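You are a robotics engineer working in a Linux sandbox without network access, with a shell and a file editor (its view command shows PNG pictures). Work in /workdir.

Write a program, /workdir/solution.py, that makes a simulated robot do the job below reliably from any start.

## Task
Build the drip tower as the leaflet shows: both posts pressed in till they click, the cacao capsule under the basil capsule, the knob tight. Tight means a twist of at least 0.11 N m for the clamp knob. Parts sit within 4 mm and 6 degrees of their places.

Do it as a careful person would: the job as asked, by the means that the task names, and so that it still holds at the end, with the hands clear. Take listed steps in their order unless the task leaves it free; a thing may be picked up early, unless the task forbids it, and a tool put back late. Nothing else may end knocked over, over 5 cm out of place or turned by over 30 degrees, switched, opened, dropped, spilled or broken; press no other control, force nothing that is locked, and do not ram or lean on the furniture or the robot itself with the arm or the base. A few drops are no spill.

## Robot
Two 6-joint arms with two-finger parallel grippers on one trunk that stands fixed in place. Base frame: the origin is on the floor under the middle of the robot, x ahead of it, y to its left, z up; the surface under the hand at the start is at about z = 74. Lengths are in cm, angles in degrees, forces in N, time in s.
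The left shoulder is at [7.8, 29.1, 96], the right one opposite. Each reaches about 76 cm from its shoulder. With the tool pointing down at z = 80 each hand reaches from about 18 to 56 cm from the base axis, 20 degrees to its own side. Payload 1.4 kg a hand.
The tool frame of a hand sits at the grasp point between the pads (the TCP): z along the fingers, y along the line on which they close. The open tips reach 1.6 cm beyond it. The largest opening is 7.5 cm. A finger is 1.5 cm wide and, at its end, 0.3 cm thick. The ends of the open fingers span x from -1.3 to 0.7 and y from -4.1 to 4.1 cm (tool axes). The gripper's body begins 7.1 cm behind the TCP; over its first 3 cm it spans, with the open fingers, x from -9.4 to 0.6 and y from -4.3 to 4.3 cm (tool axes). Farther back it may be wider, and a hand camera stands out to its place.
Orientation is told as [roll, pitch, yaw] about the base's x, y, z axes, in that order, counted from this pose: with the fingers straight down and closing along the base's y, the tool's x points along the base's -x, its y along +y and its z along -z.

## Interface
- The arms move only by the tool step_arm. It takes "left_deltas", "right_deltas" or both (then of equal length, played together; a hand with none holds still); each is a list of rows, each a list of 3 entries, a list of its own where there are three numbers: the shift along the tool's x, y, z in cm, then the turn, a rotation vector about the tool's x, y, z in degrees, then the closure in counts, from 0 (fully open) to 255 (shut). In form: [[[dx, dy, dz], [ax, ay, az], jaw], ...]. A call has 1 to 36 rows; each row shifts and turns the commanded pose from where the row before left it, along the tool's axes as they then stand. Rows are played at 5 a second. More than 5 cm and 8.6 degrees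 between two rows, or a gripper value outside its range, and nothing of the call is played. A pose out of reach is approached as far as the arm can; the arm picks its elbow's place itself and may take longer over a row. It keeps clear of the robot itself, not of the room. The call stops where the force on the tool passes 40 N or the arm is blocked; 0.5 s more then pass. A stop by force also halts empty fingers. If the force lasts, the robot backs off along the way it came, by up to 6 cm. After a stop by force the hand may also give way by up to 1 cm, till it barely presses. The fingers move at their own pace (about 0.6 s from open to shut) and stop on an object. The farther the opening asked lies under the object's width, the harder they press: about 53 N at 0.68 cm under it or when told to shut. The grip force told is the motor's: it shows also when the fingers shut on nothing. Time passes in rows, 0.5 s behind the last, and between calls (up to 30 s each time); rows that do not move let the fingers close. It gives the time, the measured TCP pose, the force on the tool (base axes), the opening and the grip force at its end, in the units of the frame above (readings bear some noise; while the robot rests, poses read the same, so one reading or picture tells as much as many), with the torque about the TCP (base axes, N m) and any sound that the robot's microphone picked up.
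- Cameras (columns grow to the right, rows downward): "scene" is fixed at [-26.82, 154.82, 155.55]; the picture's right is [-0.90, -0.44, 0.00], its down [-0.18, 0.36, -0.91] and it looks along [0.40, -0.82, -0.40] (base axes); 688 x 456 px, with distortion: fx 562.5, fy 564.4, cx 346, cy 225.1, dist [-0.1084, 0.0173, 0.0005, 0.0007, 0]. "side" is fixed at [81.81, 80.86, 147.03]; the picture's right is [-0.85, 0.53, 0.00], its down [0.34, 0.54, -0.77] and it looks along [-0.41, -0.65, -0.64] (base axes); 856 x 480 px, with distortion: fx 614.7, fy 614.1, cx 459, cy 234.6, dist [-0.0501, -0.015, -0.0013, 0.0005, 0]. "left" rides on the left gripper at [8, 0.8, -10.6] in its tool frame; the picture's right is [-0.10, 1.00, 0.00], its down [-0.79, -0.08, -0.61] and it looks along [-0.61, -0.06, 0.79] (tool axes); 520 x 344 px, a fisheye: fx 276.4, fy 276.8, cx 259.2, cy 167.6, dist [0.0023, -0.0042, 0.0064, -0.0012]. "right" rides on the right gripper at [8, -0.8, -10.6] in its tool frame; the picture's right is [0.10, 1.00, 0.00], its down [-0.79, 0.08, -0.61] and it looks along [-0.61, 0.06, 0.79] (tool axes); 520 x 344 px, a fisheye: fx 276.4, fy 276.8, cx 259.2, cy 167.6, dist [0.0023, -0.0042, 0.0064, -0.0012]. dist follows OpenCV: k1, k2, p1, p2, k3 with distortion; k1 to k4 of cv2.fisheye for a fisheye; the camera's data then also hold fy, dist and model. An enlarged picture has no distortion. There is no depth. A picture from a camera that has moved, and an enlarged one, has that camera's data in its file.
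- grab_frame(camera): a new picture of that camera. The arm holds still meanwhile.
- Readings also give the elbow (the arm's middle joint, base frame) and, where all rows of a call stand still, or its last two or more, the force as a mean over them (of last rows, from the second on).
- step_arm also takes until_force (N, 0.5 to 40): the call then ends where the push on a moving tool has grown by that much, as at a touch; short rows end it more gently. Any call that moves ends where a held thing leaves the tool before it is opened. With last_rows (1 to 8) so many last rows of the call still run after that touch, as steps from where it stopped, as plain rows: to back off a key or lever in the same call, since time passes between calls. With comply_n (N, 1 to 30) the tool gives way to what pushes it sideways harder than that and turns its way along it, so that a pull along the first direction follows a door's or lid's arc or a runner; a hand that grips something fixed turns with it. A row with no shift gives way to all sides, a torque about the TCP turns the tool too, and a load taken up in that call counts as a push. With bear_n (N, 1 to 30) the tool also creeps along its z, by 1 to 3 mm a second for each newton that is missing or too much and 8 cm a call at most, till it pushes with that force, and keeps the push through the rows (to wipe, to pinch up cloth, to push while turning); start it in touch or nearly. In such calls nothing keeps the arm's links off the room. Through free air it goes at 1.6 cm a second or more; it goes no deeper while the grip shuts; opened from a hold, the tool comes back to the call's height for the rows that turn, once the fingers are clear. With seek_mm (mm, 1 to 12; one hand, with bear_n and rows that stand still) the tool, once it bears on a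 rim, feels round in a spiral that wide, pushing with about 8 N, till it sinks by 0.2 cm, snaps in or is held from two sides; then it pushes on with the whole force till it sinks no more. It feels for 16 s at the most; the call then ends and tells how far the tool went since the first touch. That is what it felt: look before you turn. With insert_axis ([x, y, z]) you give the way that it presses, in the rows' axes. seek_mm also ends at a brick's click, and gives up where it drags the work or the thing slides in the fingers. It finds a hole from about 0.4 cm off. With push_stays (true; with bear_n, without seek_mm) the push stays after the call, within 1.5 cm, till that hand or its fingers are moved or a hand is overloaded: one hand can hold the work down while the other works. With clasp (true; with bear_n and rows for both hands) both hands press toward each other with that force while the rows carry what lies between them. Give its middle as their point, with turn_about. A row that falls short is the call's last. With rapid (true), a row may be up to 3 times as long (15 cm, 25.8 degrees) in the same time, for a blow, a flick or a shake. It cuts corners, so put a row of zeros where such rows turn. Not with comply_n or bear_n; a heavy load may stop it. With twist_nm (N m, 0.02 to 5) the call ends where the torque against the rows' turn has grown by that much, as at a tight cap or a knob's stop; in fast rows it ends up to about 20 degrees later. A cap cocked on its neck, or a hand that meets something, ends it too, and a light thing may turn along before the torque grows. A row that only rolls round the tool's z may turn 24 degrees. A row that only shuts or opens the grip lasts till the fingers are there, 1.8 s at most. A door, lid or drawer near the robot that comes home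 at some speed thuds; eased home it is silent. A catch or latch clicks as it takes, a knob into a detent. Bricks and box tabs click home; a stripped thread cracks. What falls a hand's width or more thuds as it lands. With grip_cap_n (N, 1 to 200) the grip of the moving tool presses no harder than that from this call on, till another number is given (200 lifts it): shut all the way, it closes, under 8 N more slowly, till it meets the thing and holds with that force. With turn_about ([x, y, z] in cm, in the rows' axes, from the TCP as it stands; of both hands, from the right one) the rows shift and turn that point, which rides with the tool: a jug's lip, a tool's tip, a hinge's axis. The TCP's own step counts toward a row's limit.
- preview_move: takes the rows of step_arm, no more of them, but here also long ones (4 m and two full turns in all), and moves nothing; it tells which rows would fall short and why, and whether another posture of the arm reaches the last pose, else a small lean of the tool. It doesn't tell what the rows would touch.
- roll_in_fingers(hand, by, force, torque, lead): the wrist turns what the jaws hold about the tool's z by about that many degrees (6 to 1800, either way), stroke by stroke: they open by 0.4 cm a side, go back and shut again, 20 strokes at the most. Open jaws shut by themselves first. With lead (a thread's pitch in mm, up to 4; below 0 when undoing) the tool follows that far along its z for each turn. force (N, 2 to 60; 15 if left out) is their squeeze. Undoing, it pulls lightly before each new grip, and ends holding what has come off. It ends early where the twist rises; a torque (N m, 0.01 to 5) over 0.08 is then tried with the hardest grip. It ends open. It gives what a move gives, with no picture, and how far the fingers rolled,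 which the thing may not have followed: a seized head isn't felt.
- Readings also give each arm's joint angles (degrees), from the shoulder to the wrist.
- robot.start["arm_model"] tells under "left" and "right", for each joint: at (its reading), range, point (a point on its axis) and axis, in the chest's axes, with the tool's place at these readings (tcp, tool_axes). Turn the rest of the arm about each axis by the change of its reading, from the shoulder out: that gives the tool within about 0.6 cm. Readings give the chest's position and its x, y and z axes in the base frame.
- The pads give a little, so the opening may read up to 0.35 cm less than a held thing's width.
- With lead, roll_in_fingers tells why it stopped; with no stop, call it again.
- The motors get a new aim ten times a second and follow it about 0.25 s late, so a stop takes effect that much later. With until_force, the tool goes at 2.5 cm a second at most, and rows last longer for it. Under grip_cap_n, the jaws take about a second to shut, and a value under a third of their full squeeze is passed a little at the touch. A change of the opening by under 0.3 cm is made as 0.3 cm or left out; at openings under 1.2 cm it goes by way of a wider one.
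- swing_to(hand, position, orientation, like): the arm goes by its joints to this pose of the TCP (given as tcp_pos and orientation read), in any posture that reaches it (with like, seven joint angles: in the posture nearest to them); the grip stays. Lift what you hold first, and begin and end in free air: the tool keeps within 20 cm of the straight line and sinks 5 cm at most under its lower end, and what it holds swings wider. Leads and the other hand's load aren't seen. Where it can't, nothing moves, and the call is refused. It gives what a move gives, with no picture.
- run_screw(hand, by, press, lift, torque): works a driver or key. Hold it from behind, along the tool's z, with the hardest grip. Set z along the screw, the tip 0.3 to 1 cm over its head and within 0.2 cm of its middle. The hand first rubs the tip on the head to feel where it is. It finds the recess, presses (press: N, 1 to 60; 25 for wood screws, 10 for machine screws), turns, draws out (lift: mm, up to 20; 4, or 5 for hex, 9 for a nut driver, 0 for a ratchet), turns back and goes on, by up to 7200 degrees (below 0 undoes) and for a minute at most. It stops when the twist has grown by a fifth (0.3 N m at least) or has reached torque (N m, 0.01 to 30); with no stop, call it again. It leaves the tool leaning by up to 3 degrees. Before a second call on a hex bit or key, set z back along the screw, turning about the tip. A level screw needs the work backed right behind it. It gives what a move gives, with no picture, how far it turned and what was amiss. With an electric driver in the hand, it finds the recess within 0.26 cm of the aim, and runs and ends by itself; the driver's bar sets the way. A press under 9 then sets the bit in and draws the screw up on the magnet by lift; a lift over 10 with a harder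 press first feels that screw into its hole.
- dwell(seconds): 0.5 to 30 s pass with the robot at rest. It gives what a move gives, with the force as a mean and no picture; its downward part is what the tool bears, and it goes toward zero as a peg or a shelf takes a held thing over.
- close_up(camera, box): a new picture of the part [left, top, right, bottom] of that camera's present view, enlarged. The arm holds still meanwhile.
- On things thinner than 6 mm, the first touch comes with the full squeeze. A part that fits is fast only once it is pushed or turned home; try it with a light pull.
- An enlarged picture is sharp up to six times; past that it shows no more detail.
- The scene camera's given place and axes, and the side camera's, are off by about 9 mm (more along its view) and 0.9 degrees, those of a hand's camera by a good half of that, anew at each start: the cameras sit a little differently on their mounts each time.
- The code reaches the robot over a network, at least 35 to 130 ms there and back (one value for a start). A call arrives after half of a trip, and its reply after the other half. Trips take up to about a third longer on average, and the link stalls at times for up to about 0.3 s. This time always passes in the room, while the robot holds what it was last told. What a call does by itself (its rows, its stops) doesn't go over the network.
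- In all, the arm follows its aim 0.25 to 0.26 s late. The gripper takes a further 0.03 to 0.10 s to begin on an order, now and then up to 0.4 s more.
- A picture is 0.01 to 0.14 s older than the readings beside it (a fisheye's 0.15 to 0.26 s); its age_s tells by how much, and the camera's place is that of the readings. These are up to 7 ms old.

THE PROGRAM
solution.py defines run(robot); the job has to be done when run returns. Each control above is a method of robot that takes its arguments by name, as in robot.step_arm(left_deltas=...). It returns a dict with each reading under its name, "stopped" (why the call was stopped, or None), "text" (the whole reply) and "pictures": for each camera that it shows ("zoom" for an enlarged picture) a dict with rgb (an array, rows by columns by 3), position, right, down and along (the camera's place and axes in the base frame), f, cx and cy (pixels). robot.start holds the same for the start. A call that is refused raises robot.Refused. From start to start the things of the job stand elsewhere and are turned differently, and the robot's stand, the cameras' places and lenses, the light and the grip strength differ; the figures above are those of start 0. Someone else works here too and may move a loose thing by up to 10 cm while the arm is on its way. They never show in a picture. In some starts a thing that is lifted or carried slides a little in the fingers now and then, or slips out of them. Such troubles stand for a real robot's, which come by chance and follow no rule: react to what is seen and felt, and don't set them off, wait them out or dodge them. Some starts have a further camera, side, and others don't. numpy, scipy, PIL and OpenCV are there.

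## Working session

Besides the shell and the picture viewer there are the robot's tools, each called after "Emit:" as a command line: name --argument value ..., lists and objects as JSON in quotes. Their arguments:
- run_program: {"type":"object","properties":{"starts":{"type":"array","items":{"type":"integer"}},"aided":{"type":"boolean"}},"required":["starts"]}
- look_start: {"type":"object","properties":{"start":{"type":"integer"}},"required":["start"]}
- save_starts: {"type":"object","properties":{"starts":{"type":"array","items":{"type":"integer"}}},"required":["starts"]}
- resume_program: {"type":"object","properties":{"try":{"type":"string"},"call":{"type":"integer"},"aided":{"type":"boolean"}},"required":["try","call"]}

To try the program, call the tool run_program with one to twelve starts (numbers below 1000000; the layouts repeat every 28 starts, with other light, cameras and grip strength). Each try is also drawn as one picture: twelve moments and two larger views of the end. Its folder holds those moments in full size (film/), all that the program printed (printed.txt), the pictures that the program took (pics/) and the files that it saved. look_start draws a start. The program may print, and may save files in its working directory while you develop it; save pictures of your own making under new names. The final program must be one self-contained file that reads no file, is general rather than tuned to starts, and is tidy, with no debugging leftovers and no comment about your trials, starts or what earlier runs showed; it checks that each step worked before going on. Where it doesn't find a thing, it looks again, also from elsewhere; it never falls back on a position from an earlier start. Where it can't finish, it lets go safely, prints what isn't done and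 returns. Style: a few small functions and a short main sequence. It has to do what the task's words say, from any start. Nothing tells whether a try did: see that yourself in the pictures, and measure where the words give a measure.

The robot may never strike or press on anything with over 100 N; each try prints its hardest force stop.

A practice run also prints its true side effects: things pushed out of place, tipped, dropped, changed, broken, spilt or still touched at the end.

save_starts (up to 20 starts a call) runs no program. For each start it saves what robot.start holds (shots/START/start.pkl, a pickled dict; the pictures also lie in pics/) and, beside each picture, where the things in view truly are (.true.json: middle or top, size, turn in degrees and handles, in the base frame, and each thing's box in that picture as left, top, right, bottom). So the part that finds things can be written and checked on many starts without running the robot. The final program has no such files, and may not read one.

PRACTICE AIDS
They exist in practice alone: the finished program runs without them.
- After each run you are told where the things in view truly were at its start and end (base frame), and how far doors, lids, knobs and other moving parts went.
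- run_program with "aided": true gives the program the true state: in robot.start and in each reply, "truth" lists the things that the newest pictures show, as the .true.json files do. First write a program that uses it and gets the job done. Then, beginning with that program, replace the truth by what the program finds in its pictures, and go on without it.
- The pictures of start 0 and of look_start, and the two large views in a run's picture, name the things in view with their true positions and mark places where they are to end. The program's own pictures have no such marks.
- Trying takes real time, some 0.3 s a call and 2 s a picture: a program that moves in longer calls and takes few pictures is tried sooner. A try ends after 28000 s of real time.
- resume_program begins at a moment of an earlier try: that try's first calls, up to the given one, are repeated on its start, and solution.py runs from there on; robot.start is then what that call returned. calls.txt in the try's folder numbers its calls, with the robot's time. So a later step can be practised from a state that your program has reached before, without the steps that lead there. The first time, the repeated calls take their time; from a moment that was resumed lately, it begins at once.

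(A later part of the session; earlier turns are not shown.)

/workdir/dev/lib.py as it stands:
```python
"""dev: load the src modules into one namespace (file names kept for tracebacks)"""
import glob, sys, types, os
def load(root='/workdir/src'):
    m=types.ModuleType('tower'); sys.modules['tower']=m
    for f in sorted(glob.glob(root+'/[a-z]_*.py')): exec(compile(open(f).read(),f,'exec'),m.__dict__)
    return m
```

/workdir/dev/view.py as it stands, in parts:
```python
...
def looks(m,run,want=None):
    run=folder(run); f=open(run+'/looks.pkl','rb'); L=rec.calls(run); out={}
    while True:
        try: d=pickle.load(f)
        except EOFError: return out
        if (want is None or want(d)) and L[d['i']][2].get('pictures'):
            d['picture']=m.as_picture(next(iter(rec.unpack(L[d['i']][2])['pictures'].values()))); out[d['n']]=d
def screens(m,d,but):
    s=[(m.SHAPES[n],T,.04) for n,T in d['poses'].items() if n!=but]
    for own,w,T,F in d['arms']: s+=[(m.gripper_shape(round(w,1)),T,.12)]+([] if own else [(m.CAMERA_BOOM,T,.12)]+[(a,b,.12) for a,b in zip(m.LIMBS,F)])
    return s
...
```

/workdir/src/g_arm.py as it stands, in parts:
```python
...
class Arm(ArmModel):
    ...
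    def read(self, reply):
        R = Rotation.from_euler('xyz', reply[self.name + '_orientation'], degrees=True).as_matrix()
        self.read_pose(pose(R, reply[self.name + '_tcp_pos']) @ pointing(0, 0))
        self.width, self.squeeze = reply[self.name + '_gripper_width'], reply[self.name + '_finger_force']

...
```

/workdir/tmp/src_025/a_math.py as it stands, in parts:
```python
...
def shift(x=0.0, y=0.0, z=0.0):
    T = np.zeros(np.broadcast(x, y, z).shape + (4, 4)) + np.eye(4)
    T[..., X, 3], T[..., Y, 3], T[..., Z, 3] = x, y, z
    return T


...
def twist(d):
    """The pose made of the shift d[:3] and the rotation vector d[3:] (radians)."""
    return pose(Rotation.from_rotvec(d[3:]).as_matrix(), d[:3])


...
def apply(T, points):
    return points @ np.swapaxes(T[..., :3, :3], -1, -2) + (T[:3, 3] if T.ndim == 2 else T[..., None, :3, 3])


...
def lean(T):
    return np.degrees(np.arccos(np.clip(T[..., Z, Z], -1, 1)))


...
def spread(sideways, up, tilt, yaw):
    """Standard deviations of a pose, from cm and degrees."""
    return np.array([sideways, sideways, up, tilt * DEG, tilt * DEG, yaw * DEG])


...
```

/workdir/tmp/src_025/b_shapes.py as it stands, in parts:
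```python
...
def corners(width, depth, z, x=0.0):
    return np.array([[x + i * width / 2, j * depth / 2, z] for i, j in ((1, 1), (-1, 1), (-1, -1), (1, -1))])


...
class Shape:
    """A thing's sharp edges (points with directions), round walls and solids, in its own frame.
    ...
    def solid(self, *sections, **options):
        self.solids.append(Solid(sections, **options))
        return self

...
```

```bash
cd /workdir/dev; cat rec.py; cat x_drop.py; W=170 ./lg ../runs/026_start63 1130 1700 | head -120
```

```text
"""dev: recorder / replayer of robot replies"""
import pickle, cv2, numpy as np, time, os
def pack(r):
    r=dict(r)
    if r.get('pictures'): r['pictures']={k:{**p,'rgb':cv2.imencode('.png',p['rgb'],[cv2.IMWRITE_PNG_COMPRESSION,1])[1]} for k,p in r['pictures'].items()}
    return r
def unpack(r):
    r=dict(r)
    if r.get('pictures'): r['pictures']={k:{**p,'rgb':cv2.imdecode(p['rgb'],1)} for k,p in r['pictures'].items()}
    return r
class Recorder:
    def __init__(s,robot,path='calls.pkl'):
        s.robot,s.start,s.Refused,s.n,s.last=robot,robot.start,robot.Refused,0,robot.start; s.f=open(path,'wb'); pickle.dump(('start',{},pack(robot.start)),s.f); s.truth={}; s.note(robot.start)
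    def note(s,r):
        for t in r.get('truth') or []: s.truth[t['name']]=t
    def __getattr__(s,name):
        if name.startswith('_'): raise AttributeError(name)
        def call(**kw):
            r=getattr(s.robot,name)(**kw); s.n+=1; s.last=r; s.note(r); pickle.dump((name,kw,pack(r)),s.f); s.f.flush(); return r
        return call
def calls(run):
    f=open(run+'/calls.pkl','rb'); out=[]
    while True:
        try: out.append(pickle.load(f))
        except (EOFError,pickle.UnpicklingError): return out
class End(BaseException): pass
class Replay:
    class Refused(Exception): pass
    def __init__(s,run,n=0,stop=10**9):
        s.log=calls(run); s.start=s.last=unpack(s.log[0][2]); s.n=n; s.stop=min(stop,len(s.log)-1); s.truth={}; s.note(s.start)
    note=Recorder.note
    def __getattr__(s,name):
        if name.startswith('_'): raise AttributeError(name)
        def call(**kw):
            if s.n>=s.stop: raise End('end')
            s.n+=1; k,a,r=s.log[s.n]
            if k!=name: raise End(f'diverged at {s.n}: {k} recorded, {name} asked')
            s.last=unpack(r); s.note(r); return s.last
        return call
import os
say=m.say; say('cwd',os.getcwd())
explore(sc)
def tru(name):
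    robot.grab_frame(camera='scene'); t=robot.truth.get(name); say('truth',robot.last.get('t'),t['centre'],t['tilt'],t['foot_top_z']); return t
def tp(t): return shift(*t['centre'][:2],t['foot_top_z'][0])@turn(Z,t['yaw'])
G=tp(tru(BASE))@inv(sc[BASE].T)
def follow(th):
    t=tru(th.name); c=apply(inv(G),np.array(t['centre'])); th.put(shift(*c)@shift(z=-th.shape.bounds[0][2]),spread(.3,.2,3,0)); return t
for name in (RESERVOIR,GLASS):
  try:
    th=sc[name]; g=ways_to_take(sc,th,GRIPS[name][1],sc.furniture([th]))[0]; arm=g.arm
    take(th,g); arm.slide(shift(z=1.5)@arm.pose)
    th.put(th.pose,np.zeros(6)); arm.set_opening(7.5); arm.slide(shift(z=8)@arm.pose,2)
    for i in range(5): t=follow(th); arm.rest(4)
    if t['foot_top_z'][0]>73.5: say('not sunk'); continue
    follow(th); g=ways_to_take(sc,th,GRIPS[name][1][-1:],sc.furniture([th]))[0]; arm=g.arm
    arm.opening=7.5; arm.travel(th.pose@g.T@shift(z=-STAND_OFF))
    for back in (2.5,1,0):
        follow(th); look(arm,th.middle,6,[th]); say('est',apply(G,th.middle),lean(th.pose)); arm.aim(shift(*th.middle)@shift(z=-th.shape.bounds[0][2])@g.T@shift(z=-back),1)
    arm.set_opening(0,grip_cap_n=20); say('gripped',arm.width,arm.squeeze,robot.last[arm.name+'_wrist_force']); tru(name)
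    arm.set_opening(0,grip_cap_n=40); say('gripped',arm.width,arm.squeeze,robot.last[arm.name+'_wrist_force']); tru(name)
    T=arm.pose
    for up in np.arange(.7,8,.7):
        arm.slide(shift(z=up)@T,.4); say(f'up {up:.1f}',arm.pose[:3,3]-T[:3,3],arm.width,robot.last[arm.name+'_wrist_force']); t=tru(name)
        if t['foot_top_z'][0]>75: break
    th.put(th.pose,np.zeros(6),holder=arm); 
    arm.slide(shift(z=-(t['foot_top_z'][0]-74.1))@arm.pose,.4); let_go(arm,arm.width); tru(name); arm.rest(5); tru(name); arm.park()
  except Exception as e:
    say('ERR',repr(e)); tru(name)
    for a in sc.arms:
        with suppress(Trouble):
            a.set_opening(7.5); a.slide(shift(z=8)@a.pose,2)
    th.put(th.pose,np.zeros(6))
1132 look right knob:.78/39 arm:.76/49
1132 seated clamp knob None [-.01 .01 -.] lean 2.2 yaw -134.9 z 100.09 
1133 advance rum reservoir
1133 take rum reservoir left tilt30 cost2.2
1137 look left rese:.87/120 lid:.93/11
1140 look left rese:.89/120 lid:.94/10
1147 look left rese:.82/92
1147 held w 5.67 f 20.9 [.3 .04 .23 .07 .12 -.37]
1147 insert left rum reservoir
1148 !! Stopped stopped in row 5 (left hand): the held thing left the tool; the commanded pose is now the measured one
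1148 clear_hands
1149 let_go left .09
1153 advance rum reservoir
1153 search rum reservoir
1153 search_round rum reservoir
1169 missing [('rum reservoir', .39, array([35., 35., 74.]))] leaning []
1169 survey_all
1232 missing [('rum reservoir', .72, array([87., -7., 78.]))] leaning []
1232 search_round rum reservoir
1247 missing [('rum reservoir', .38, array([85., -1., 78.]))] leaning []
1247 !! Trouble the rum reservoir cannot be found
1247 clear_hands
1249 advance rum reservoir
1249 search rum reservoir
1249 search_round rum reservoir
1264 missing [('rum reservoir', .38, array([85., -1., 78.]))] leaning []
1264 survey_all
1332 missing [('rum reservoir', .38, array([85., -1., 78.]))] leaning []
1332 !! Trouble the rum reservoir cannot be found
1332 clear_hands
1334 advance rum reservoir
1334 search rum reservoir
1334 search_round rum reservoir
1349 missing [('rum reservoir', .4, array([85., -1., 78.]))] leaning []
1349 survey_all
1417 missing [('rum reservoir', .76, array([35., 6., 74.]))] leaning []
1417 search_round rum reservoir
1432 missing [('rum reservoir', 0, 0)] leaning []
1432 !! Trouble the rum reservoir cannot be found
1432 clear_hands
1434 advance rum reservoir
1434 search rum reservoir
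1434 search_round rum reservoir
1449 missing [('rum reservoir', 0, 0)] leaning []
1449 survey_all
1517 missing [('rum reservoir', .79, array([35., 5., 74.]))] leaning []
1517 search_round rum reservoir
1532 missing [('tower base', .76, array([19., 19., 84.])), ('rum reservoir', .62, array([43., -9., 74.]))] leaning []
1532 !! Trouble the rum reservoir cannot be found
1532 clear_hands
1534 advance rum reservoir
1534 search tower base
1534 search_round tower base
1550 missing [('tower base', .76, array([19., 19., 84.])), ('rum reservoir', .62, array([43., -9., 74.]))] leaning []
1550 search_round tower base
1551 survey_all
1608 missing [] leaning [('tower base', 175), ('rum reservoir', 20)]
1608 advance rum reservoir
1608 take rum reservoir right tilt30 cost1.9
1612 look right rese:.23/119 flas:.24/19
1613 look right rese:.73/122 flas:.41/18 funn:.16/22 glas:.05/28 arm:.07/28
1616 look right rese:.73/120 flas:.09/18
1619 !! Stopped stopped in row 1 (right hand): the force on the tool passed its limit at 250 N (the readings are from after the stop); the commanded pose is now the measu
1619 clear_hands
1621 let_go right 7.06
1622 TEXT ['the right forearm leant on something, up to 6 N']
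1623 TEXT ['the right forearm leant on something, up to 5 N']
1624 TEXT ['the right forearm leant on something, up to 10 N', 'heard: snap']
1624 advance rum reservoir
1624 take rum reservoir right tilt30 cost2.1
1627 look right rese:.04/122
1628 look right rese:.20/118 flas:.45/21
1628 !! Lost the rum reservoir is not where it was
1628 clear_hands
1630 let_go right 7.45
1633 advance rum reservoir
1633 search rum reservoir
1633 search_round rum reservoir
1633 survey_all
1633 !! Trouble there is no free way for the right arm
1633 clear_hands
1635 advance rum reservoir
1635 search rum reservoir
1635 search_round rum reservoir
1635 survey_all
1635 !! Trouble there is no free way for the right arm
1635 clear_hands
1637 Traceback (most recent call last):
```

```bash
cd /workdir/dev; export OMP_NUM_THREADS=1 OPENBLAS_NUM_THREADS=1; C=3 K=1 python view.py 026_start63 1612 1613 1616; cat off.py | head -40; grep -n "truth\|say" ../runs/027_start27/log.txt | head -40
```

```text
import sys,time,pickle,glob; sys.path.insert(0,'/workdir/dev')
import lib,rec,numpy as np,cv2,json
np.set_printoptions(precision=2,suppress=True,linewidth=200)
m=lib.load(); globals().update({k:v for k,v in m.__dict__.items() if not k.startswith('__')})
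def truth(s):
    th={}
    for f in glob.glob(f'/workdir/shots/{s}/pics/*.true.json'):
        for t in json.load(open(f))['things']: th[t['name']]=t
    return th
def tpose(t):
    T=shift(*t['centre'][:2],t['foot_top_z'][0])@turn(Z,t['yaw'])
    return T@shift({SMALL_ARM:-5.2,LARGE_ARM:-5.35}.get(t['name'],0))
def load_views(run):
    log=rec.calls(run)
    class R:
        start=rec.unpack(log[0][2])
        def grab_frame(**k): return R.r
        close_up=grab_frame
    sc=Scene(); arms={n:Arm(R,sc,n) for n in('left','right')}; whole=[]; enl=[]
    for k,a,r in log[1:]:
        if k=='step_arm':
            for x in sc.arms: x.read(r)
        else: R.r=rec.unpack(r); (whole if k=='grab_frame' else enl).append(arms[a['camera']].snap())
    return sc,whole,enl,{t['name']:t for t in R.start['truth']}
def overlay(sc,view,k=1,things=None,gam=.8):
    with view:
        p=view.picture; im=cv2.resize((255*(p.rgb[:,:,::-1]/255)**gam).astype(np.uint8),None,fx=k,fy=k,interpolation=cv2.INTER_CUBIC)
        for t in things or sc.known():
            T=inv(view.arm.camera)@t.pose; P,_=visible_edges(p,t.shape,T,sc.screens(view.arm,[t])+[(t.shape,T,-.03)])
            for x,y in p.pixels(apply(T,P)): cv2.circle(im,(int((x*k+(k-1)/2)*16),int((y*k+(k-1)/2)*16)),14,(255,0,255),-1,cv2.LINE_AA,4)
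    return im
def sheet(ims,cols,path='/workdir/tmp/a.png'):
    h,w=max(i.shape[0] for i in ims),max(i.shape[1] for i in ims); ims=[cv2.copyMakeBorder(i,0,h-i.shape[0],0,w-i.shape[1],0) for i in ims]; ims+=[ims[0]*0]*(-len(ims)%cols)
    cv2.imwrite(path,np.vstack([np.hstack(ims[i:i+cols]) for i in range(0,len(ims),cols)]))
7: 110  truth None [38.5, -2.5, 75.5] 0 [74.0, 77.0]
13: 127  truth None [40.4, 33.6, 74.3] 0 [70.6, 78.0]
14: 129  truth None [41.6, 37.0, 74.3] 0 [70.6, 78.0]
15: 131  truth None [43.0, 40.0, 74.3] 0 [70.6, 78.0]
16: 133  truth None [44.8, 43.0, 74.3] 0 [70.6, 78.0]
17: 135  truth None [46.4, 45.8, 74.3] 0 [70.6, 78.0]
18: 137  truth None [48.0, 48.8, 74.3] 0 [70.6, 78.0]
19: 139  truth None [48.5, 50.3, 74.3] 0 [70.6, 78.0]
22: 143  truth None [50.1, 52.3, 74.3] 0 [70.6, 78.0]
27: 147  truth None [65.0, 50.9, 77.4] 96 [72.4, 82.3]
33: 169  truth None [68.2, 48.0, 77.0] 80 [72.5, 81.5]
34: 171  truth None [68.2, 48.0, 77.0] 80 [72.5, 81.5]
35: 173  truth None [68.2, 48.0, 77.0] 80 [72.5, 81.5]
36: 175  truth None [68.2, 48.0, 77.0] 80 [72.5, 81.5]
37: 177  truth None [68.2, 48.0, 77.0] 80 [72.5, 81.5]
38: 179  truth None [68.2, 48.0, 77.0] 80 [72.5, 81.5]
39: 181  truth None [68.2, 48.0, 77.0] 80 [72.5, 81.5]
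42: 185  truth None [68.2, 48.0, 77.0] 80 [72.5, 81.5]
45: 189  truth None [68.2, 48.0, 77.0] 80 [72.5, 81.5]
49: 194  truth None [69.5, 47.8, 76.9] 92 [73.1, 80.7]
51: 196  truth None [69.5, 47.8, 76.9] 92 [73.1, 80.7]
53: 198  truth None [69.3, 47.8, 76.9] 92 [73.2, 80.7]
55: 200  truth None [69.1, 47.7, 76.9] 92 [73.2, 80.7]
57: 202  truth None [68.7, 47.6, 77.1] 92 [73.4, 80.8]
59: 204  truth None [68.7, 47.7, 77.9] 92 [74.2, 81.6]
61: 206  truth None [68.7, 47.7, 78.5] 92 [74.8, 82.2]
63: 208  truth None [68.8, 47.7, 79.3] 92 [75.6, 83.0]
65: 213  truth None [67.7, 46.8, 77.0] 80 [72.4, 81.6]
66: 215  truth None [67.7, 46.8, 77.0] 80 [72.4, 81.6]
```

View /workdir/tmp/a.png

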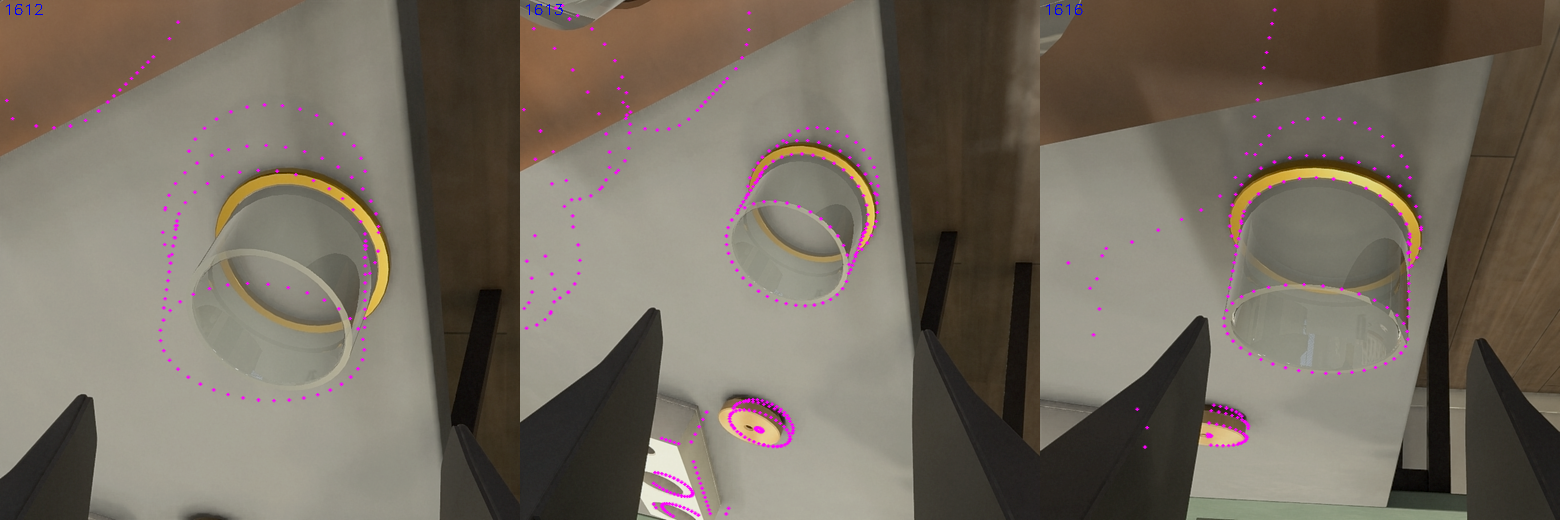

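```bash
cd /workdir/dev; export OMP_NUM_THREADS=1 OPENBLAS_NUM_THREADS=1; W=150 ./lg 025_start20 590 800 | head -70; cat lib.py
```

```text
 593 look left glas:.89/113 rack:.99/16
 596 look left glas:.90/113 rack:.99/17
 603 look left glas:.89/96 rack:.99/18
 603 held w 5.14 f 21.3 [-.02 -.04 . -.59 .22 .]
 603 insert left infusion glass
 604 !! Stopped stopped in row 6 (left hand): the held thing left the tool; the commanded pose is now the measured one
 604 clear_hands
 605 let_go left .00
 609 advance infusion glass
 609 search infusion glass
 621 missing ['infusion glass'] leaning [('rum reservoir', 88), ('small ring arm', 4)]
 621 survey_all
 684 missing ['infusion glass'] leaning [('rum reservoir', 88), ('small ring arm', 4)]
 684 !! Trouble the infusion glass cannot be found
 684 clear_hands
 686 advance infusion glass
 686 search infusion glass
 698 missing ['infusion glass'] leaning [('rum reservoir', 88), ('small ring arm', 4)]
 698 survey_all
 771 missing [] leaning [('infusion glass', 25), ('rum reservoir', 88), ('small ring arm', 4)]
 771 advance infusion glass
 771 take infusion glass left tilt30 cost3.3
 774 look left glas:.23/113
 775 look left glas:.34/113 rack:.98/10
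 775 !! Lost the infusion glass is not where it was
 775 clear_hands
 777 advance infusion glass
 777 search infusion glass
 789 missing ['infusion glass'] leaning [('rum reservoir', 88), ('small ring arm', 4)]
 789 survey_all
"""dev: load the src modules into one namespace (file names kept for tracebacks)"""
import glob, sys, types, os
def load(root='/workdir/src'):
    m=types.ModuleType('tower'); sys.modules['tower']=m
    for f in sorted(glob.glob(root+'/[a-z]_*.py')): exec(compile(open(f).read(),f,'exec'),m.__dict__)
    return m
```

```bash
cd /workdir/dev; export OMP_NUM_THREADS=1 OPENBLAS_NUM_THREADS=1; cat > t37.py <<'E'
"""sunk hypothesis against the present one on recorded looks"""
from off import *
import view,re,os
TT=Shape().solid(corners(300,300,-9),corners(300,300,-.5))
rng=np.random.default_rng(0)
def best(p,sh,T,sig,S,n=12):
    prior=np.diag(sig**2)
    F=[Fit(p,sh,T,prior,S)]+[Fit(p,sh,T@twist(o),prior/3,S) for o in 1.3*rng.normal(size=(n,6))*sig]
    return max(F,key=lambda f:f.score*(f.count>30))
for run in sorted(glob.glob('/workdir/runs/02[567]_*')):
    txt=open(run+'/log.txt').read().split('\n'); want={}
    for i,l in enumerate(txt):
        k=re.match(r' *\d+ +take (infusion glass|rum reservoir)',l)
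        if k:
            for j in txt[i+1:i+3]:
                if ' look ' in j: want[int(j.split()[0])]=k[1]; break
        if '027' in run and ' est ' in l: want[int(l.split()[0])]='rum reservoir' if 'rese' in txt[i-1].split()[3] else 'infusion glass'
    if '026_start63' in run: want[1613]=want[1616]=RESERVOIR
    if '025_start20' in run: want[775]=GLASS
    D=view.looks(m,os.path.basename(run),lambda d:d['n'] in want)
    for n,d in D.items():
        name=want[n]; sh=SHAPES[name]
        if name not in d['poses']: continue
        B=d['poses'][POST_RACK]; T=inv(B)@d['poses'][name]; eye=inv(B)[:3,3]; rim=apply(T,5*UP); S=view.screens(m,d,name)+[(TT,B,0)]
        out=[]
        for depth in(2,3.3):
            P=shift(*eye+(rim-eye)*(5-depth-eye[2])/(rim-eye)[2]-5*UP)
            f=best(d['picture'],sh,B@P,spread(.6,.3,1,0),S); out.append(f'{f.score:.2f}/{f.count} z{(inv(B)@f.T)[2,3]:.1f}')
        print(os.path.basename(run),n,name[-5:],f'z {T[2,3]:.1f} lean {lean(T):.0f} now {d["fits"][name][0]:.2f}',out,flush=True)
E
python t37.py
```

```text
025_start20 593 glass z -0.1 lean 0 now 0.89 ['0.64/98 z-1.6', '0.52/95 z-2.6']
025_start20 774 glass z -0.4 lean 24 now 0.23 ['0.40/98 z-2.0', '0.46/94 z-3.8']
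025_start20 775 glass z -0.4 lean 24 now 0.34 ['0.38/103 z-1.5', '0.50/88 z-4.0']
025_start21 577 glass z 0.0 lean 1 now 0.84 ['0.58/96 z-1.2', '0.38/93 z-3.0']
025_start21 1033 rvoir z 0.1 lean 0 now 0.84 ['0.62/115 z-1.2', '0.51/83 z-3.5']
025_start22 426 glass z 0.3 lean 0 now 0.79 ['0.67/110 z-0.1', '0.55/94 z-2.3']
025_start22 931 rvoir z 0.2 lean 0 now 0.82 ['0.50/122 z-1.3', '0.34/103 z-3.4']
025_start23 456 glass z 0.3 lean 0 now 0.93 ['0.63/99 z-1.4', '0.55/95 z-2.2']
025_start24 418 glass z -0.0 lean 0 now 0.88 ['0.59/93 z-2.3', '0.60/93 z-2.0']
025_start25 555 glass z 0.2 lean 0 now 0.97 ['0.71/95 z-1.6', '0.69/95 z-1.7']
025_start25 1034 rvoir z 0.2 lean 0 now 0.86 ['0.66/105 z-1.1', '0.45/103 z-2.8']
025_start26 457 glass z 0.1 lean 0 now 0.91 ['0.91/112 z0.2', '0.49/96 z-2.7']
025_start26 885 rvoir z -0.1 lean 0 now 0.82 ['0.66/107 z-1.1', '0.46/108 z-2.6']
025_start27 836 glass z -0.2 lean 0 now 0.81 ['0.54/106 z-1.4', '0.46/91 z-3.3']
025_start27 1339 rvoir z 0.1 lean 0 now 0.81 ['0.67/106 z-1.4', '0.46/67 z-4.2']
026_start23 461 glass z 0.3 lean 0 now 0.93 ['0.62/98 z-2.0', '0.59/96 z-2.7']
026_start23 1024 rvoir z 0.3 lean 0 now 0.84 ['0.53/123 z-1.2', '0.48/105 z-3.2']
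026_start24 427 glass z -0.0 lean 0 now 0.88 ['0.66/93 z-2.1', '0.66/93 z-2.1']
026_start27 383 glass z -0.1 lean 0 now 0.82 ['0.59/94 z-2.1', '0.49/93 z-3.0']
026_start27 843 rvoir z 0.1 lean 0 now 0.80 ['0.62/103 z-1.4', '0.46/85 z-3.9']
026_start36 493 glass z 0.2 lean 0 now 0.83 ['0.58/97 z-1.6', '0.54/96 z-1.9']
026_start36 967 rvoir z -0.0 lean 0 now 0.75 ['0.45/124 z-1.3', '0.39/83 z-4.1']
026_start43 450 glass z 0.0 lean 1 now 0.90 ['0.62/106 z-1.2', '0.46/93 z-2.9']
026_start43 889 rvoir z 0.2 lean 0 now 0.85 ['0.53/103 z-1.9', '0.48/91 z-3.4']
026_start44 483 glass z -0.1 lean 0 now 0.94 ['0.65/109 z-1.2', '0.49/95 z-2.9']
026_start44 948 rvoir z 0.1 lean 0 now 0.78 ['0.55/122 z-1.3', '0.42/106 z-3.1']
026_start46 463 glass z 0.0 lean 0 now 0.87 ['0.61/105 z-1.6', '0.54/101 z-2.2']
026_start46 955 rvoir z 0.1 lean 0 now 0.85 ['0.64/112 z-1.3', '0.59/84 z-2.7']
026_start63 583 glass z 0.0 lean 0 now 0.93 ['0.43/99 z-1.5', '0.47/95 z-3.5']
026_start63 1137 rvoir z 0.2 lean 0 now 0.87 ['0.60/104 z-1.8', '0.51/74 z-3.7']
026_start63 1612 rvoir z 0.0 lean 19 now 0.23 ['0.82/106 z-3.2', '0.85/86 z-3.3']
026_start63 1613 rvoir z -2.4 lean 1 now 0.73 ['0.84/106 z-2.6', '0.82/106 z-2.7']
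026_start63 1616 rvoir z -3.2 lean 0 now 0.73 ['0.82/104 z-3.2', '0.84/104 z-3.3']
026_start63 1627 rvoir z -3.2 lean 0 now 0.04 ['0.21/106 z-2.5', '0.07/105 z-3.0']
027_start27 113 rvoir z 0.1 lean 0 now 0.86 ['0.57/106 z-1.7', '0.53/106 z-2.8']
027_start27 141 rvoir z -3.3 lean 1 now 0.69 ['0.77/106 z-3.3', '0.79/89 z-3.3']
027_start27 145 rvoir z -3.3 lean 2 now 0.61 ['0.76/89 z-3.3', '0.76/91 z-3.3']
027_start27 155 glass z 0.0 lean 0 now 0.82 ['0.53/102 z-1.4', '0.48/92 z-3.0']
027_start27 183 glass z -0.5 lean 0 now 0.40 ['0.45/98 z-1.9', '0.41/92 z-3.1']
027_start27 187 glass z -0.5 lean 0 now 0.35 ['0.41/95 z-2.6', '0.45/74 z-4.2']
027_start27 191 glass z -0.5 lean 0 now 0.42 ['0.44/95 z-2.3', '0.43/90 z-3.4']
027_start36 98 rvoir z 0.1 lean 0 now 0.69 ['0.55/122 z-1.4', '0.51/54 z-4.7']
027_start36 124 glass z 0.2 lean 0 now 0.82 ['0.57/96 z-2.1', '0.55/96 z-2.4']
027_start36 152 glass z -1.7 lean 0 now 0.80 ['0.91/94 z-1.7', '0.68/94 z-3.4']
027_start36 156 glass z -1.8 lean 0 now 0.84 ['0.90/94 z-1.8', '0.66/94 z-2.6']
027_start36 160 glass z -1.8 lean 0 now 0.82 ['0.92/94 z-1.8', '0.62/94 z-2.5']
027_start38 98 rvoir z 0.2 lean 0 now 0.80 ['0.61/106 z-1.6', '0.52/82 z-4.4']
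027_start38 126 rvoir z -0.3 lean 0 now 0.13 ['0.31/107 z-2.6', '0.32/83 z-3.9']
027_start38 130 rvoir z -0.3 lean 0 now 0.21 ['0.36/107 z-2.8', '0.43/67 z-4.0']
027_start38 134 rvoir z -0.3 lean 0 now 0.26 ['0.42/81 z-4.1', '0.44/83 z-4.2']
027_start38 160 glass z 0.2 lean 0 now 0.86 ['0.69/96 z-1.7', '0.64/96 z-1.9']
027_start38 188 glass z -1.7 lean 0 now 0.82 ['0.88/95 z-1.7', '0.87/95 z-1.7']
027_start38 192 glass z -1.7 lean 0 now 0.78 ['0.87/94 z-1.7', '0.71/94 z-2.2']
027_start38 196 glass z -1.7 lean 0 now 0.80 ['0.89/94 z-1.7', '0.67/94 z-2.1']
027_start44 98 rvoir z 0.1 lean 0 now 0.85 ['0.71/109 z-1.6', '0.63/109 z-1.8']
027_start44 124 glass z 0.0 lean 0 now 0.94 ['0.61/98 z-1.6', '0.47/96 z-3.4']
```

```bash
cd /workdir/runs; ls 026_start23 | grep -v ck_; for r in 021_* 023_* 025_* 026_*; do echo "$r: $(grep -h '!! ' $r/log.txt | sed -E 's/^ *//; s/ +/ /g; s/; the commanded.*//; s/is not where it was//; s/stopped in row [0-9]+ //' | cut -c1-70 | head -7 | tr '\n' ';')"; done
```

```text
calls.pkl
calls.txt
end.pkl
film
film.png
log.txt
looks.pkl
pics
printed.txt
solution.py
src
021_start12: 374 !! Lost the small ring arm ;378 !! Trouble there is no place for the small ring arm;640 !! Lost the cacao capsule ;726 !! Trouble the cacao capsule cannot be found;781 !! Lost the drip spreader ;1253 !! Stopped (right hand): the torque grew by the amount asked;1258 !! Stopped (right hand): the torque grew by the amount asked;
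021_start17: 624 !! Lost the cacao capsule ;719 !! Trouble the cacao capsule cannot be found;1293 !! Trouble the large ring arm cannot be set down as it is held;1514 !! Stopped (left hand): the torque grew by the amount asked;1519 !! Stopped (left hand): the torque grew by the amount asked;1524 !! Stopped (left hand): the torque grew by the amount asked;
021_start2: 133 !! Stopped (right hand): the arm was blocked;167 !! Stopped (right hand): the arm was blocked;610 !! Lost the cacao capsule ;925 !! Stopped (right hand): the torque grew by the amount asked;930 !! Stopped (right hand): the torque grew by the amount asked;935 !! Stopped (right hand): the torque grew by the amount asked;1040 !! Trouble the valve needle cannot be set down as it is held;
021_start29: 930 !! Stopped (right hand): the torque grew by the amount asked;935 !! Stopped (right hand): the torque grew by the amount asked;940 !! Stopped (right hand): the torque grew by the amount asked;
021_start32: 627 !! Lost the large ring arm ;827 !! Stopped (right hand): the torque grew by the amount asked;832 !! Stopped (right hand): the torque grew by the amount asked;837 !! Stopped (right hand): the torque grew by the amount asked;940 !! Trouble the valve needle cannot be set down as it is held;973 !! Trouble the valve needle cannot be set down as it is held;1007 !! Trouble the valve needle cannot be set down as it is held;
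021_start9: 146 !! Stopped (left hand): the arm was blocked;316 !! Trouble the small ring arm cannot be set down as it is held;320 !! Trouble there is no place for the small ring arm;324 !! Trouble there is no place for the small ring arm;328 !! Trouble there is no place for the small ring arm;332 !! Trouble there is no place for the small ring arm;336 !! Trouble there is no place for the small ring arm;
023_start28: 132 !! Lost the large ring arm ;320 !! Lost the tower base ;376 !! Lost the tower base ;1070 !! Stopped (right hand): the torque grew by the amount asked;1075 !! Stopped (right hand): the torque grew by the amount asked;1080 !! Stopped (right hand): the torque grew by the amount asked;
023_start31: 861 !! Stopped (right hand): the torque grew by the amount asked;866 !! Stopped (right hand): the torque grew by the amount asked;871 !! Stopped (right hand): the torque grew by the amount asked;
023_start33: 584 !! Lost the infusion glass ;834 !! Lost the cacao capsule ;891 !! Lost the drip spreader ;999 !! Stopped (right hand): the held thing left the tool;1215 !! Stopped (right hand): the torque grew by the amount asked;1220 !! Stopped (right hand): the torque grew by the amount asked;1230 !! Stopped (right hand): the torque grew by the amount asked;
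023_start34: 902 !! Stopped (right hand): the torque grew by the amount asked;907 !! Stopped (right hand): the torque grew by the amount asked;912 !! Stopped (right hand): the torque grew by the amount asked;
023_start35: 161 !! Stopped (left hand): the arm was blocked (hand on something out;179 !! Stopped (left hand): the arm was blocked (hand on something out;196 !! Stopped (left hand): the arm was blocked (hand on something out;233 !! Stopped (left hand): the arm was blocked (hand on something out;253 !! Stopped (left hand): the arm was blocked;269 !! Stopped (left hand): the arm was blocked (hand on something out;286 !! Stopped (left hand): the arm was blocked (hand on something out;
023_start37: 140 !! Stopped (left hand): the arm was blocked;144 !! Stopped (left hand): the arm was blocked;145 !! Stopped (left hand): the arm was blocked;895 !! Stopped (right hand): the torque grew by the amount asked;900 !! Stopped (right hand): the torque grew by the amount asked;905 !! Stopped (right hand): the torque grew by the amount asked;
023_start38: 131 !! Stopped (left hand): the arm was blocked (hand on something out;132 !! Stopped (left hand): the arm was blocked (hand on something out;133 !! Stopped (left hand): the arm was blocked (hand on something out;134 !! Stopped (left hand): the arm was blocked (hand on something out;150 !! Stopped (left hand): the arm was blocked (hand on something out;151 !! Stopped (left hand): the arm was blocked (hand on something out;152 !! Stopped (left hand): the arm was blocked (hand on something out;
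023_start40: 129 !! Lost the large ring arm ;925 !! Stopped (right hand): the torque grew by the amount asked;930 !! Stopped (right hand): the torque grew by the amount asked;935 !! Stopped (right hand): the torque grew by the amount asked;
023_start47: 120 !! Lost the tower base ;714 !! Lost the drip spreader ;739 !! Lost the drip spreader ;1006 !! Stopped (left hand): the torque grew by the amount asked;1011 !! Stopped (left hand): the torque grew by the amount asked;1016 !! Stopped (left hand): the torque grew by the amount asked;
025_start20: 198 !! Stopped (left hand): the held thing left the tool;308 !! Stopped (left hand): the arm was blocked;309 !! Stopped (left hand): the arm was blocked;312 !! Stopped (left hand): the arm was blocked;313 !! Stopped (left hand): the arm was blocked;604 !! Stopped (left hand): the held thing left the tool;684 !! Trouble the infusion glass cannot be found;
025_start21: 134 !! Stopped (left hand): the arm was blocked;135 !! Stopped (left hand): the arm was blocked;143 !! Stopped (left hand): the arm was blocked;144 !! Stopped (left hand): the arm was blocked;145 !! Stopped (left hand): the held thing left the tool;152 !! Lost the tower base ;172 !! Lost the tower base ;
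025_start22: 906 !! Stopped (right hand): the torque grew by the amount asked;912 !! Stopped (right hand): the torque grew by the amount asked;918 !! Stopped (right hand): the torque grew by the amount asked;
025_start23: 152 !! Stopped (right hand): the arm was blocked;153 !! Stopped (right hand): the arm was blocked;708 !! Trouble the basil capsule does not go in;828 !! Trouble the basil capsule does not go in;955 !! Lost the basil capsule ;973 !! Lost the basil capsule ;991 !! Lost the basil capsule ;
025_start24: 158 !! Stopped (left hand): the arm was blocked;599 !! Lost the basil capsule ;616 !! Lost the basil capsule ;633 !! Lost the basil capsule ;650 !! Lost the basil capsule ;668 !! Lost the basil capsule ;686 !! Lost the basil capsule ;
025_start25: 1009 !! Stopped (right hand): the torque grew by the amount asked;1015 !! Stopped (right hand): the torque grew by the amount asked;1021 !! Stopped (right hand): the torque grew by the amount asked;
025_start26: 132 !! Stopped (left hand): the arm was blocked;133 !! Stopped (left hand): the arm was blocked;134 !! Stopped (left hand): the arm was blocked;135 !! Stopped (left hand): the arm was blocked;136 !! Stopped (left hand): the arm was blocked;137 !! Stopped (left hand): the arm was blocked;138 !! Stopped (left hand): the arm was blocked;
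025_start27: 426 !! Trouble there is no free way for the left arm;428 !! Trouble there is no free way for the left arm;616 !! Trouble the infusion glass cannot be found;690 !! Trouble the infusion glass cannot be found;764 !! Trouble the infusion glass cannot be found;1314 !! Stopped (right hand): the torque grew by the amount asked;1320 !! Stopped (right hand): the torque grew by the amount asked;
025_start63: 159 !! Stopped (left hand): the arm was blocked (hand on something out;160 !! Stopped (left hand): the arm was blocked (hand on something out;161 !! Stopped (left hand): the arm was blocked (hand on something out;162 !! Stopped (left hand): the arm was blocked (hand on something out;163 !! Stopped (left hand): the arm was blocked (hand on something out;164 !! Stopped (left hand): the arm was blocked (hand on something out;165 !! Stopped (left hand): the arm was blocked (hand on something out;
026_start23: 755 !! Trouble there is no free way for the right arm;999 !! Stopped (right hand): the torque grew by the amount asked;1005 !! Stopped (right hand): the torque grew by the amount asked;1011 !! Stopped (right hand): the torque grew by the amount asked;
026_start24: 564 !! Trouble the cacao capsule cannot be taken from where it is;566 !! Trouble the cacao capsule cannot be taken from where it is;568 !! Trouble the cacao capsule cannot be taken from where it is;570 !! Trouble the cacao capsule cannot be taken from where it is;572 !! Trouble the cacao capsule cannot be taken from where it is;574 !! Trouble the cacao capsule cannot be taken from where it is;576 !! Trouble the cacao capsule cannot be taken from where it is;
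026_start27: 818 !! Stopped (right hand): the torque grew by the amount asked;824 !! Stopped (right hand): the torque grew by the amount asked;830 !! Stopped (right hand): the torque grew by the amount asked;
026_start36: 129 !! Lost the stem filter ;942 !! Stopped (right hand): the torque grew by the amount asked;948 !! Stopped (right hand): the torque grew by the amount asked;954 !! Stopped (right hand): the torque grew by the amount asked;
026_start38: 161 !! Stopped (right hand): the held thing left the tool;185 !! Stopped (left hand): the held thing left the tool;206 !! Stopped (left hand): the held thing left the tool;223 !! Stopped (left hand): the held thing left the tool;240 !! Stopped (left hand): the held thing left the tool;257 !! Stopped (left hand): the held thing left the tool;273 !! Stopped (left hand): the held thing left the tool;
026_start43: 864 !! Stopped (right hand): the torque grew by the amount asked;870 !! Stopped (right hand): the torque grew by the amount asked;876 !! Stopped (right hand): the torque grew by the amount asked;
026_start44: 924 !! Stopped (left hand): the torque grew by the amount asked;930 !! Stopped (left hand): the torque grew by the amount asked;936 !! Stopped (left hand): the torque grew by the amount asked;
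026_start46: 328 !! Stopped (right hand): the held thing left the tool;930 !! Stopped (right hand): the torque grew by the amount asked;936 !! Stopped (right hand): the torque grew by the amount asked;942 !! Stopped (right hand): the torque grew by the amount asked;
026_start63: 98 !! Lost the basil capsule ;222 !! Stopped (left hand): the held thing left the tool;262 !! Stopped (left hand): the held thing left the tool;762 !! Trouble the cacao capsule does not go in;1112 !! Stopped (right hand): the torque grew by the amount asked;1118 !! Stopped (right hand): the torque grew by the amount asked;1124 !! Stopped (right hand): the torque grew by the amount asked;
```

```bash
cd /workdir/dev; W=170 ./lg 023_start28 255 400 | grep -v " push " | head -60; echo; W=170 ./lg 023_start47 105 160 | grep -v " push " | head -20
```

```text
 259 look left base:.80/81 flas:.95/102
 260 look right base:.98/53 flas:.91/72
 260 seated small flask True [-.09 .1 .02] lean .1 yaw 74.8 z 76.42 true [35.7, -2.3, 79.6] yaw94.0 tilt0 z[76.4, 82.9]
 261 advance small flask
 261 advance drip funnel
 261 take drip funnel left tilt30 cost1.6
 265 look left funn:.81/59 rack:.97/26
 268 look left funn:.84/53 rack:.84/23
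 274 look left funn:.82/52 rack:.88/28
 274 held w 4.93 f 16.0 [-.08 .18 .07 .46 -.08 -.07]
 274 insert left drip funnel
 277 line_up left drip funnel
 279 look left flas:.95/81 funn:.92/52 base:.82/70
 280 look right flas:.73/66 funn:.95/33 base:1.00/11
 283 drop [.05 -.13 -.41] x 3 -> [-.05 . -.05]
 285 look left flas:.95/79 funn:.95/52 base:.84/77
 286 look right flas:.70/66 funn:.88/31 base:1.00/11
 291 lowered to -.09 [.14 -.09] true [35.8, -2.3, 83.5] yaw-138.0 tilt0 z[82.0, 85.1]
 291 let_go left 4.90
 296 look left flas:.95/43 funn:.91/54 base:.78/56
 297 look right flas:.82/28 funn:.80/31 base:.98/12
 297 seated drip funnel True [-.08 .01 -.05] lean .5 yaw 29.8 z 82.02 true [35.8, -2.3, 83.5] yaw-138.0 tilt0 z[82.0, 85.1]
 298 advance drip funnel
 298 advance long post
 298 take long post right tilt45 cost3.1
 302 look right post:.94/59 need:.90/12 post:.89/94 rack:.95/34
 305 look right post:.96/44 need:.91/26 post:.89/92 rack:.91/38
 312 look right post:1.00/49 need:.96/16 post:.84/93 rack:.87/29
 312 held w 2.76 f 51.3 [-.04 .07 .05 .29 .26 -.14]
 312 insert right long post
 315 line_up right long post
 317 look left base:.67/102 post:.92/37 flas:1.00/16
 318 look right base:.00/5 post:1.01/14 funn:.88/15
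 319 look left base:.65/101 post:.93/37 flas:.98/16
 320 look right base:.00/5 post:1.00/14 funn:.88/15
 320 !! Lost the tower base is not where it was
 320 clear_hands
 322 put_back right
 325 put_down right
 328 look right post:.99/49 post:.89/90 rack:.98/22
 335 lowered to -.07 [-.04 .1] true [62.7, -6.6, 84.0] yaw-85.0 tilt0 z[76.4, 91.6]
 335 let_go right 2.76
 340 look right post:.93/71 need:.93/12 post:.89/94 rack:.90/39
 341 advance long post
 341 search tower base
 354 missing [] leaning []
 355 advance long post
 355 take long post right tilt45 cost6.3
 358 look right post:.93/59 need:.96/16 post:.90/94 rack:.93/40
 361 look right post:.98/47 need:.96/29 post:.86/93 rack:.91/41
 368 look right post:.97/44 need:.97/25 post:.85/92 rack:.88/33
 368 held w 2.76 f 51.3 [-.03 .41 .53 2.18 .16 .02]
 368 insert right long post
 371 line_up right long post
 373 look left base:.66/100 post:.93/37 flas:.97/16
 374 look right base:.00/6 post:.99/12 funn:.91/17
 375 look left base:.67/101 post:.96/37 flas:.96/16
 376 look right base:.00/6 post:.99/12 funn:.89/17
 376 !! Lost the tower base is not where it was
 376 clear_hands

 114 let_go left 2.80
 119 look left base:.55/164 arm:.85/11
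 120 look left base:.54/164 arm:.86/142 arm:.92/12
 120 !! Lost the tower base is not where it was
 120 clear_hands
 122 advance small flask
 122 search tower base
 135 missing [] leaning []
 136 advance small flask
 136 drag right tower base
 139 look right base:.74/165 arm:.86/134
```

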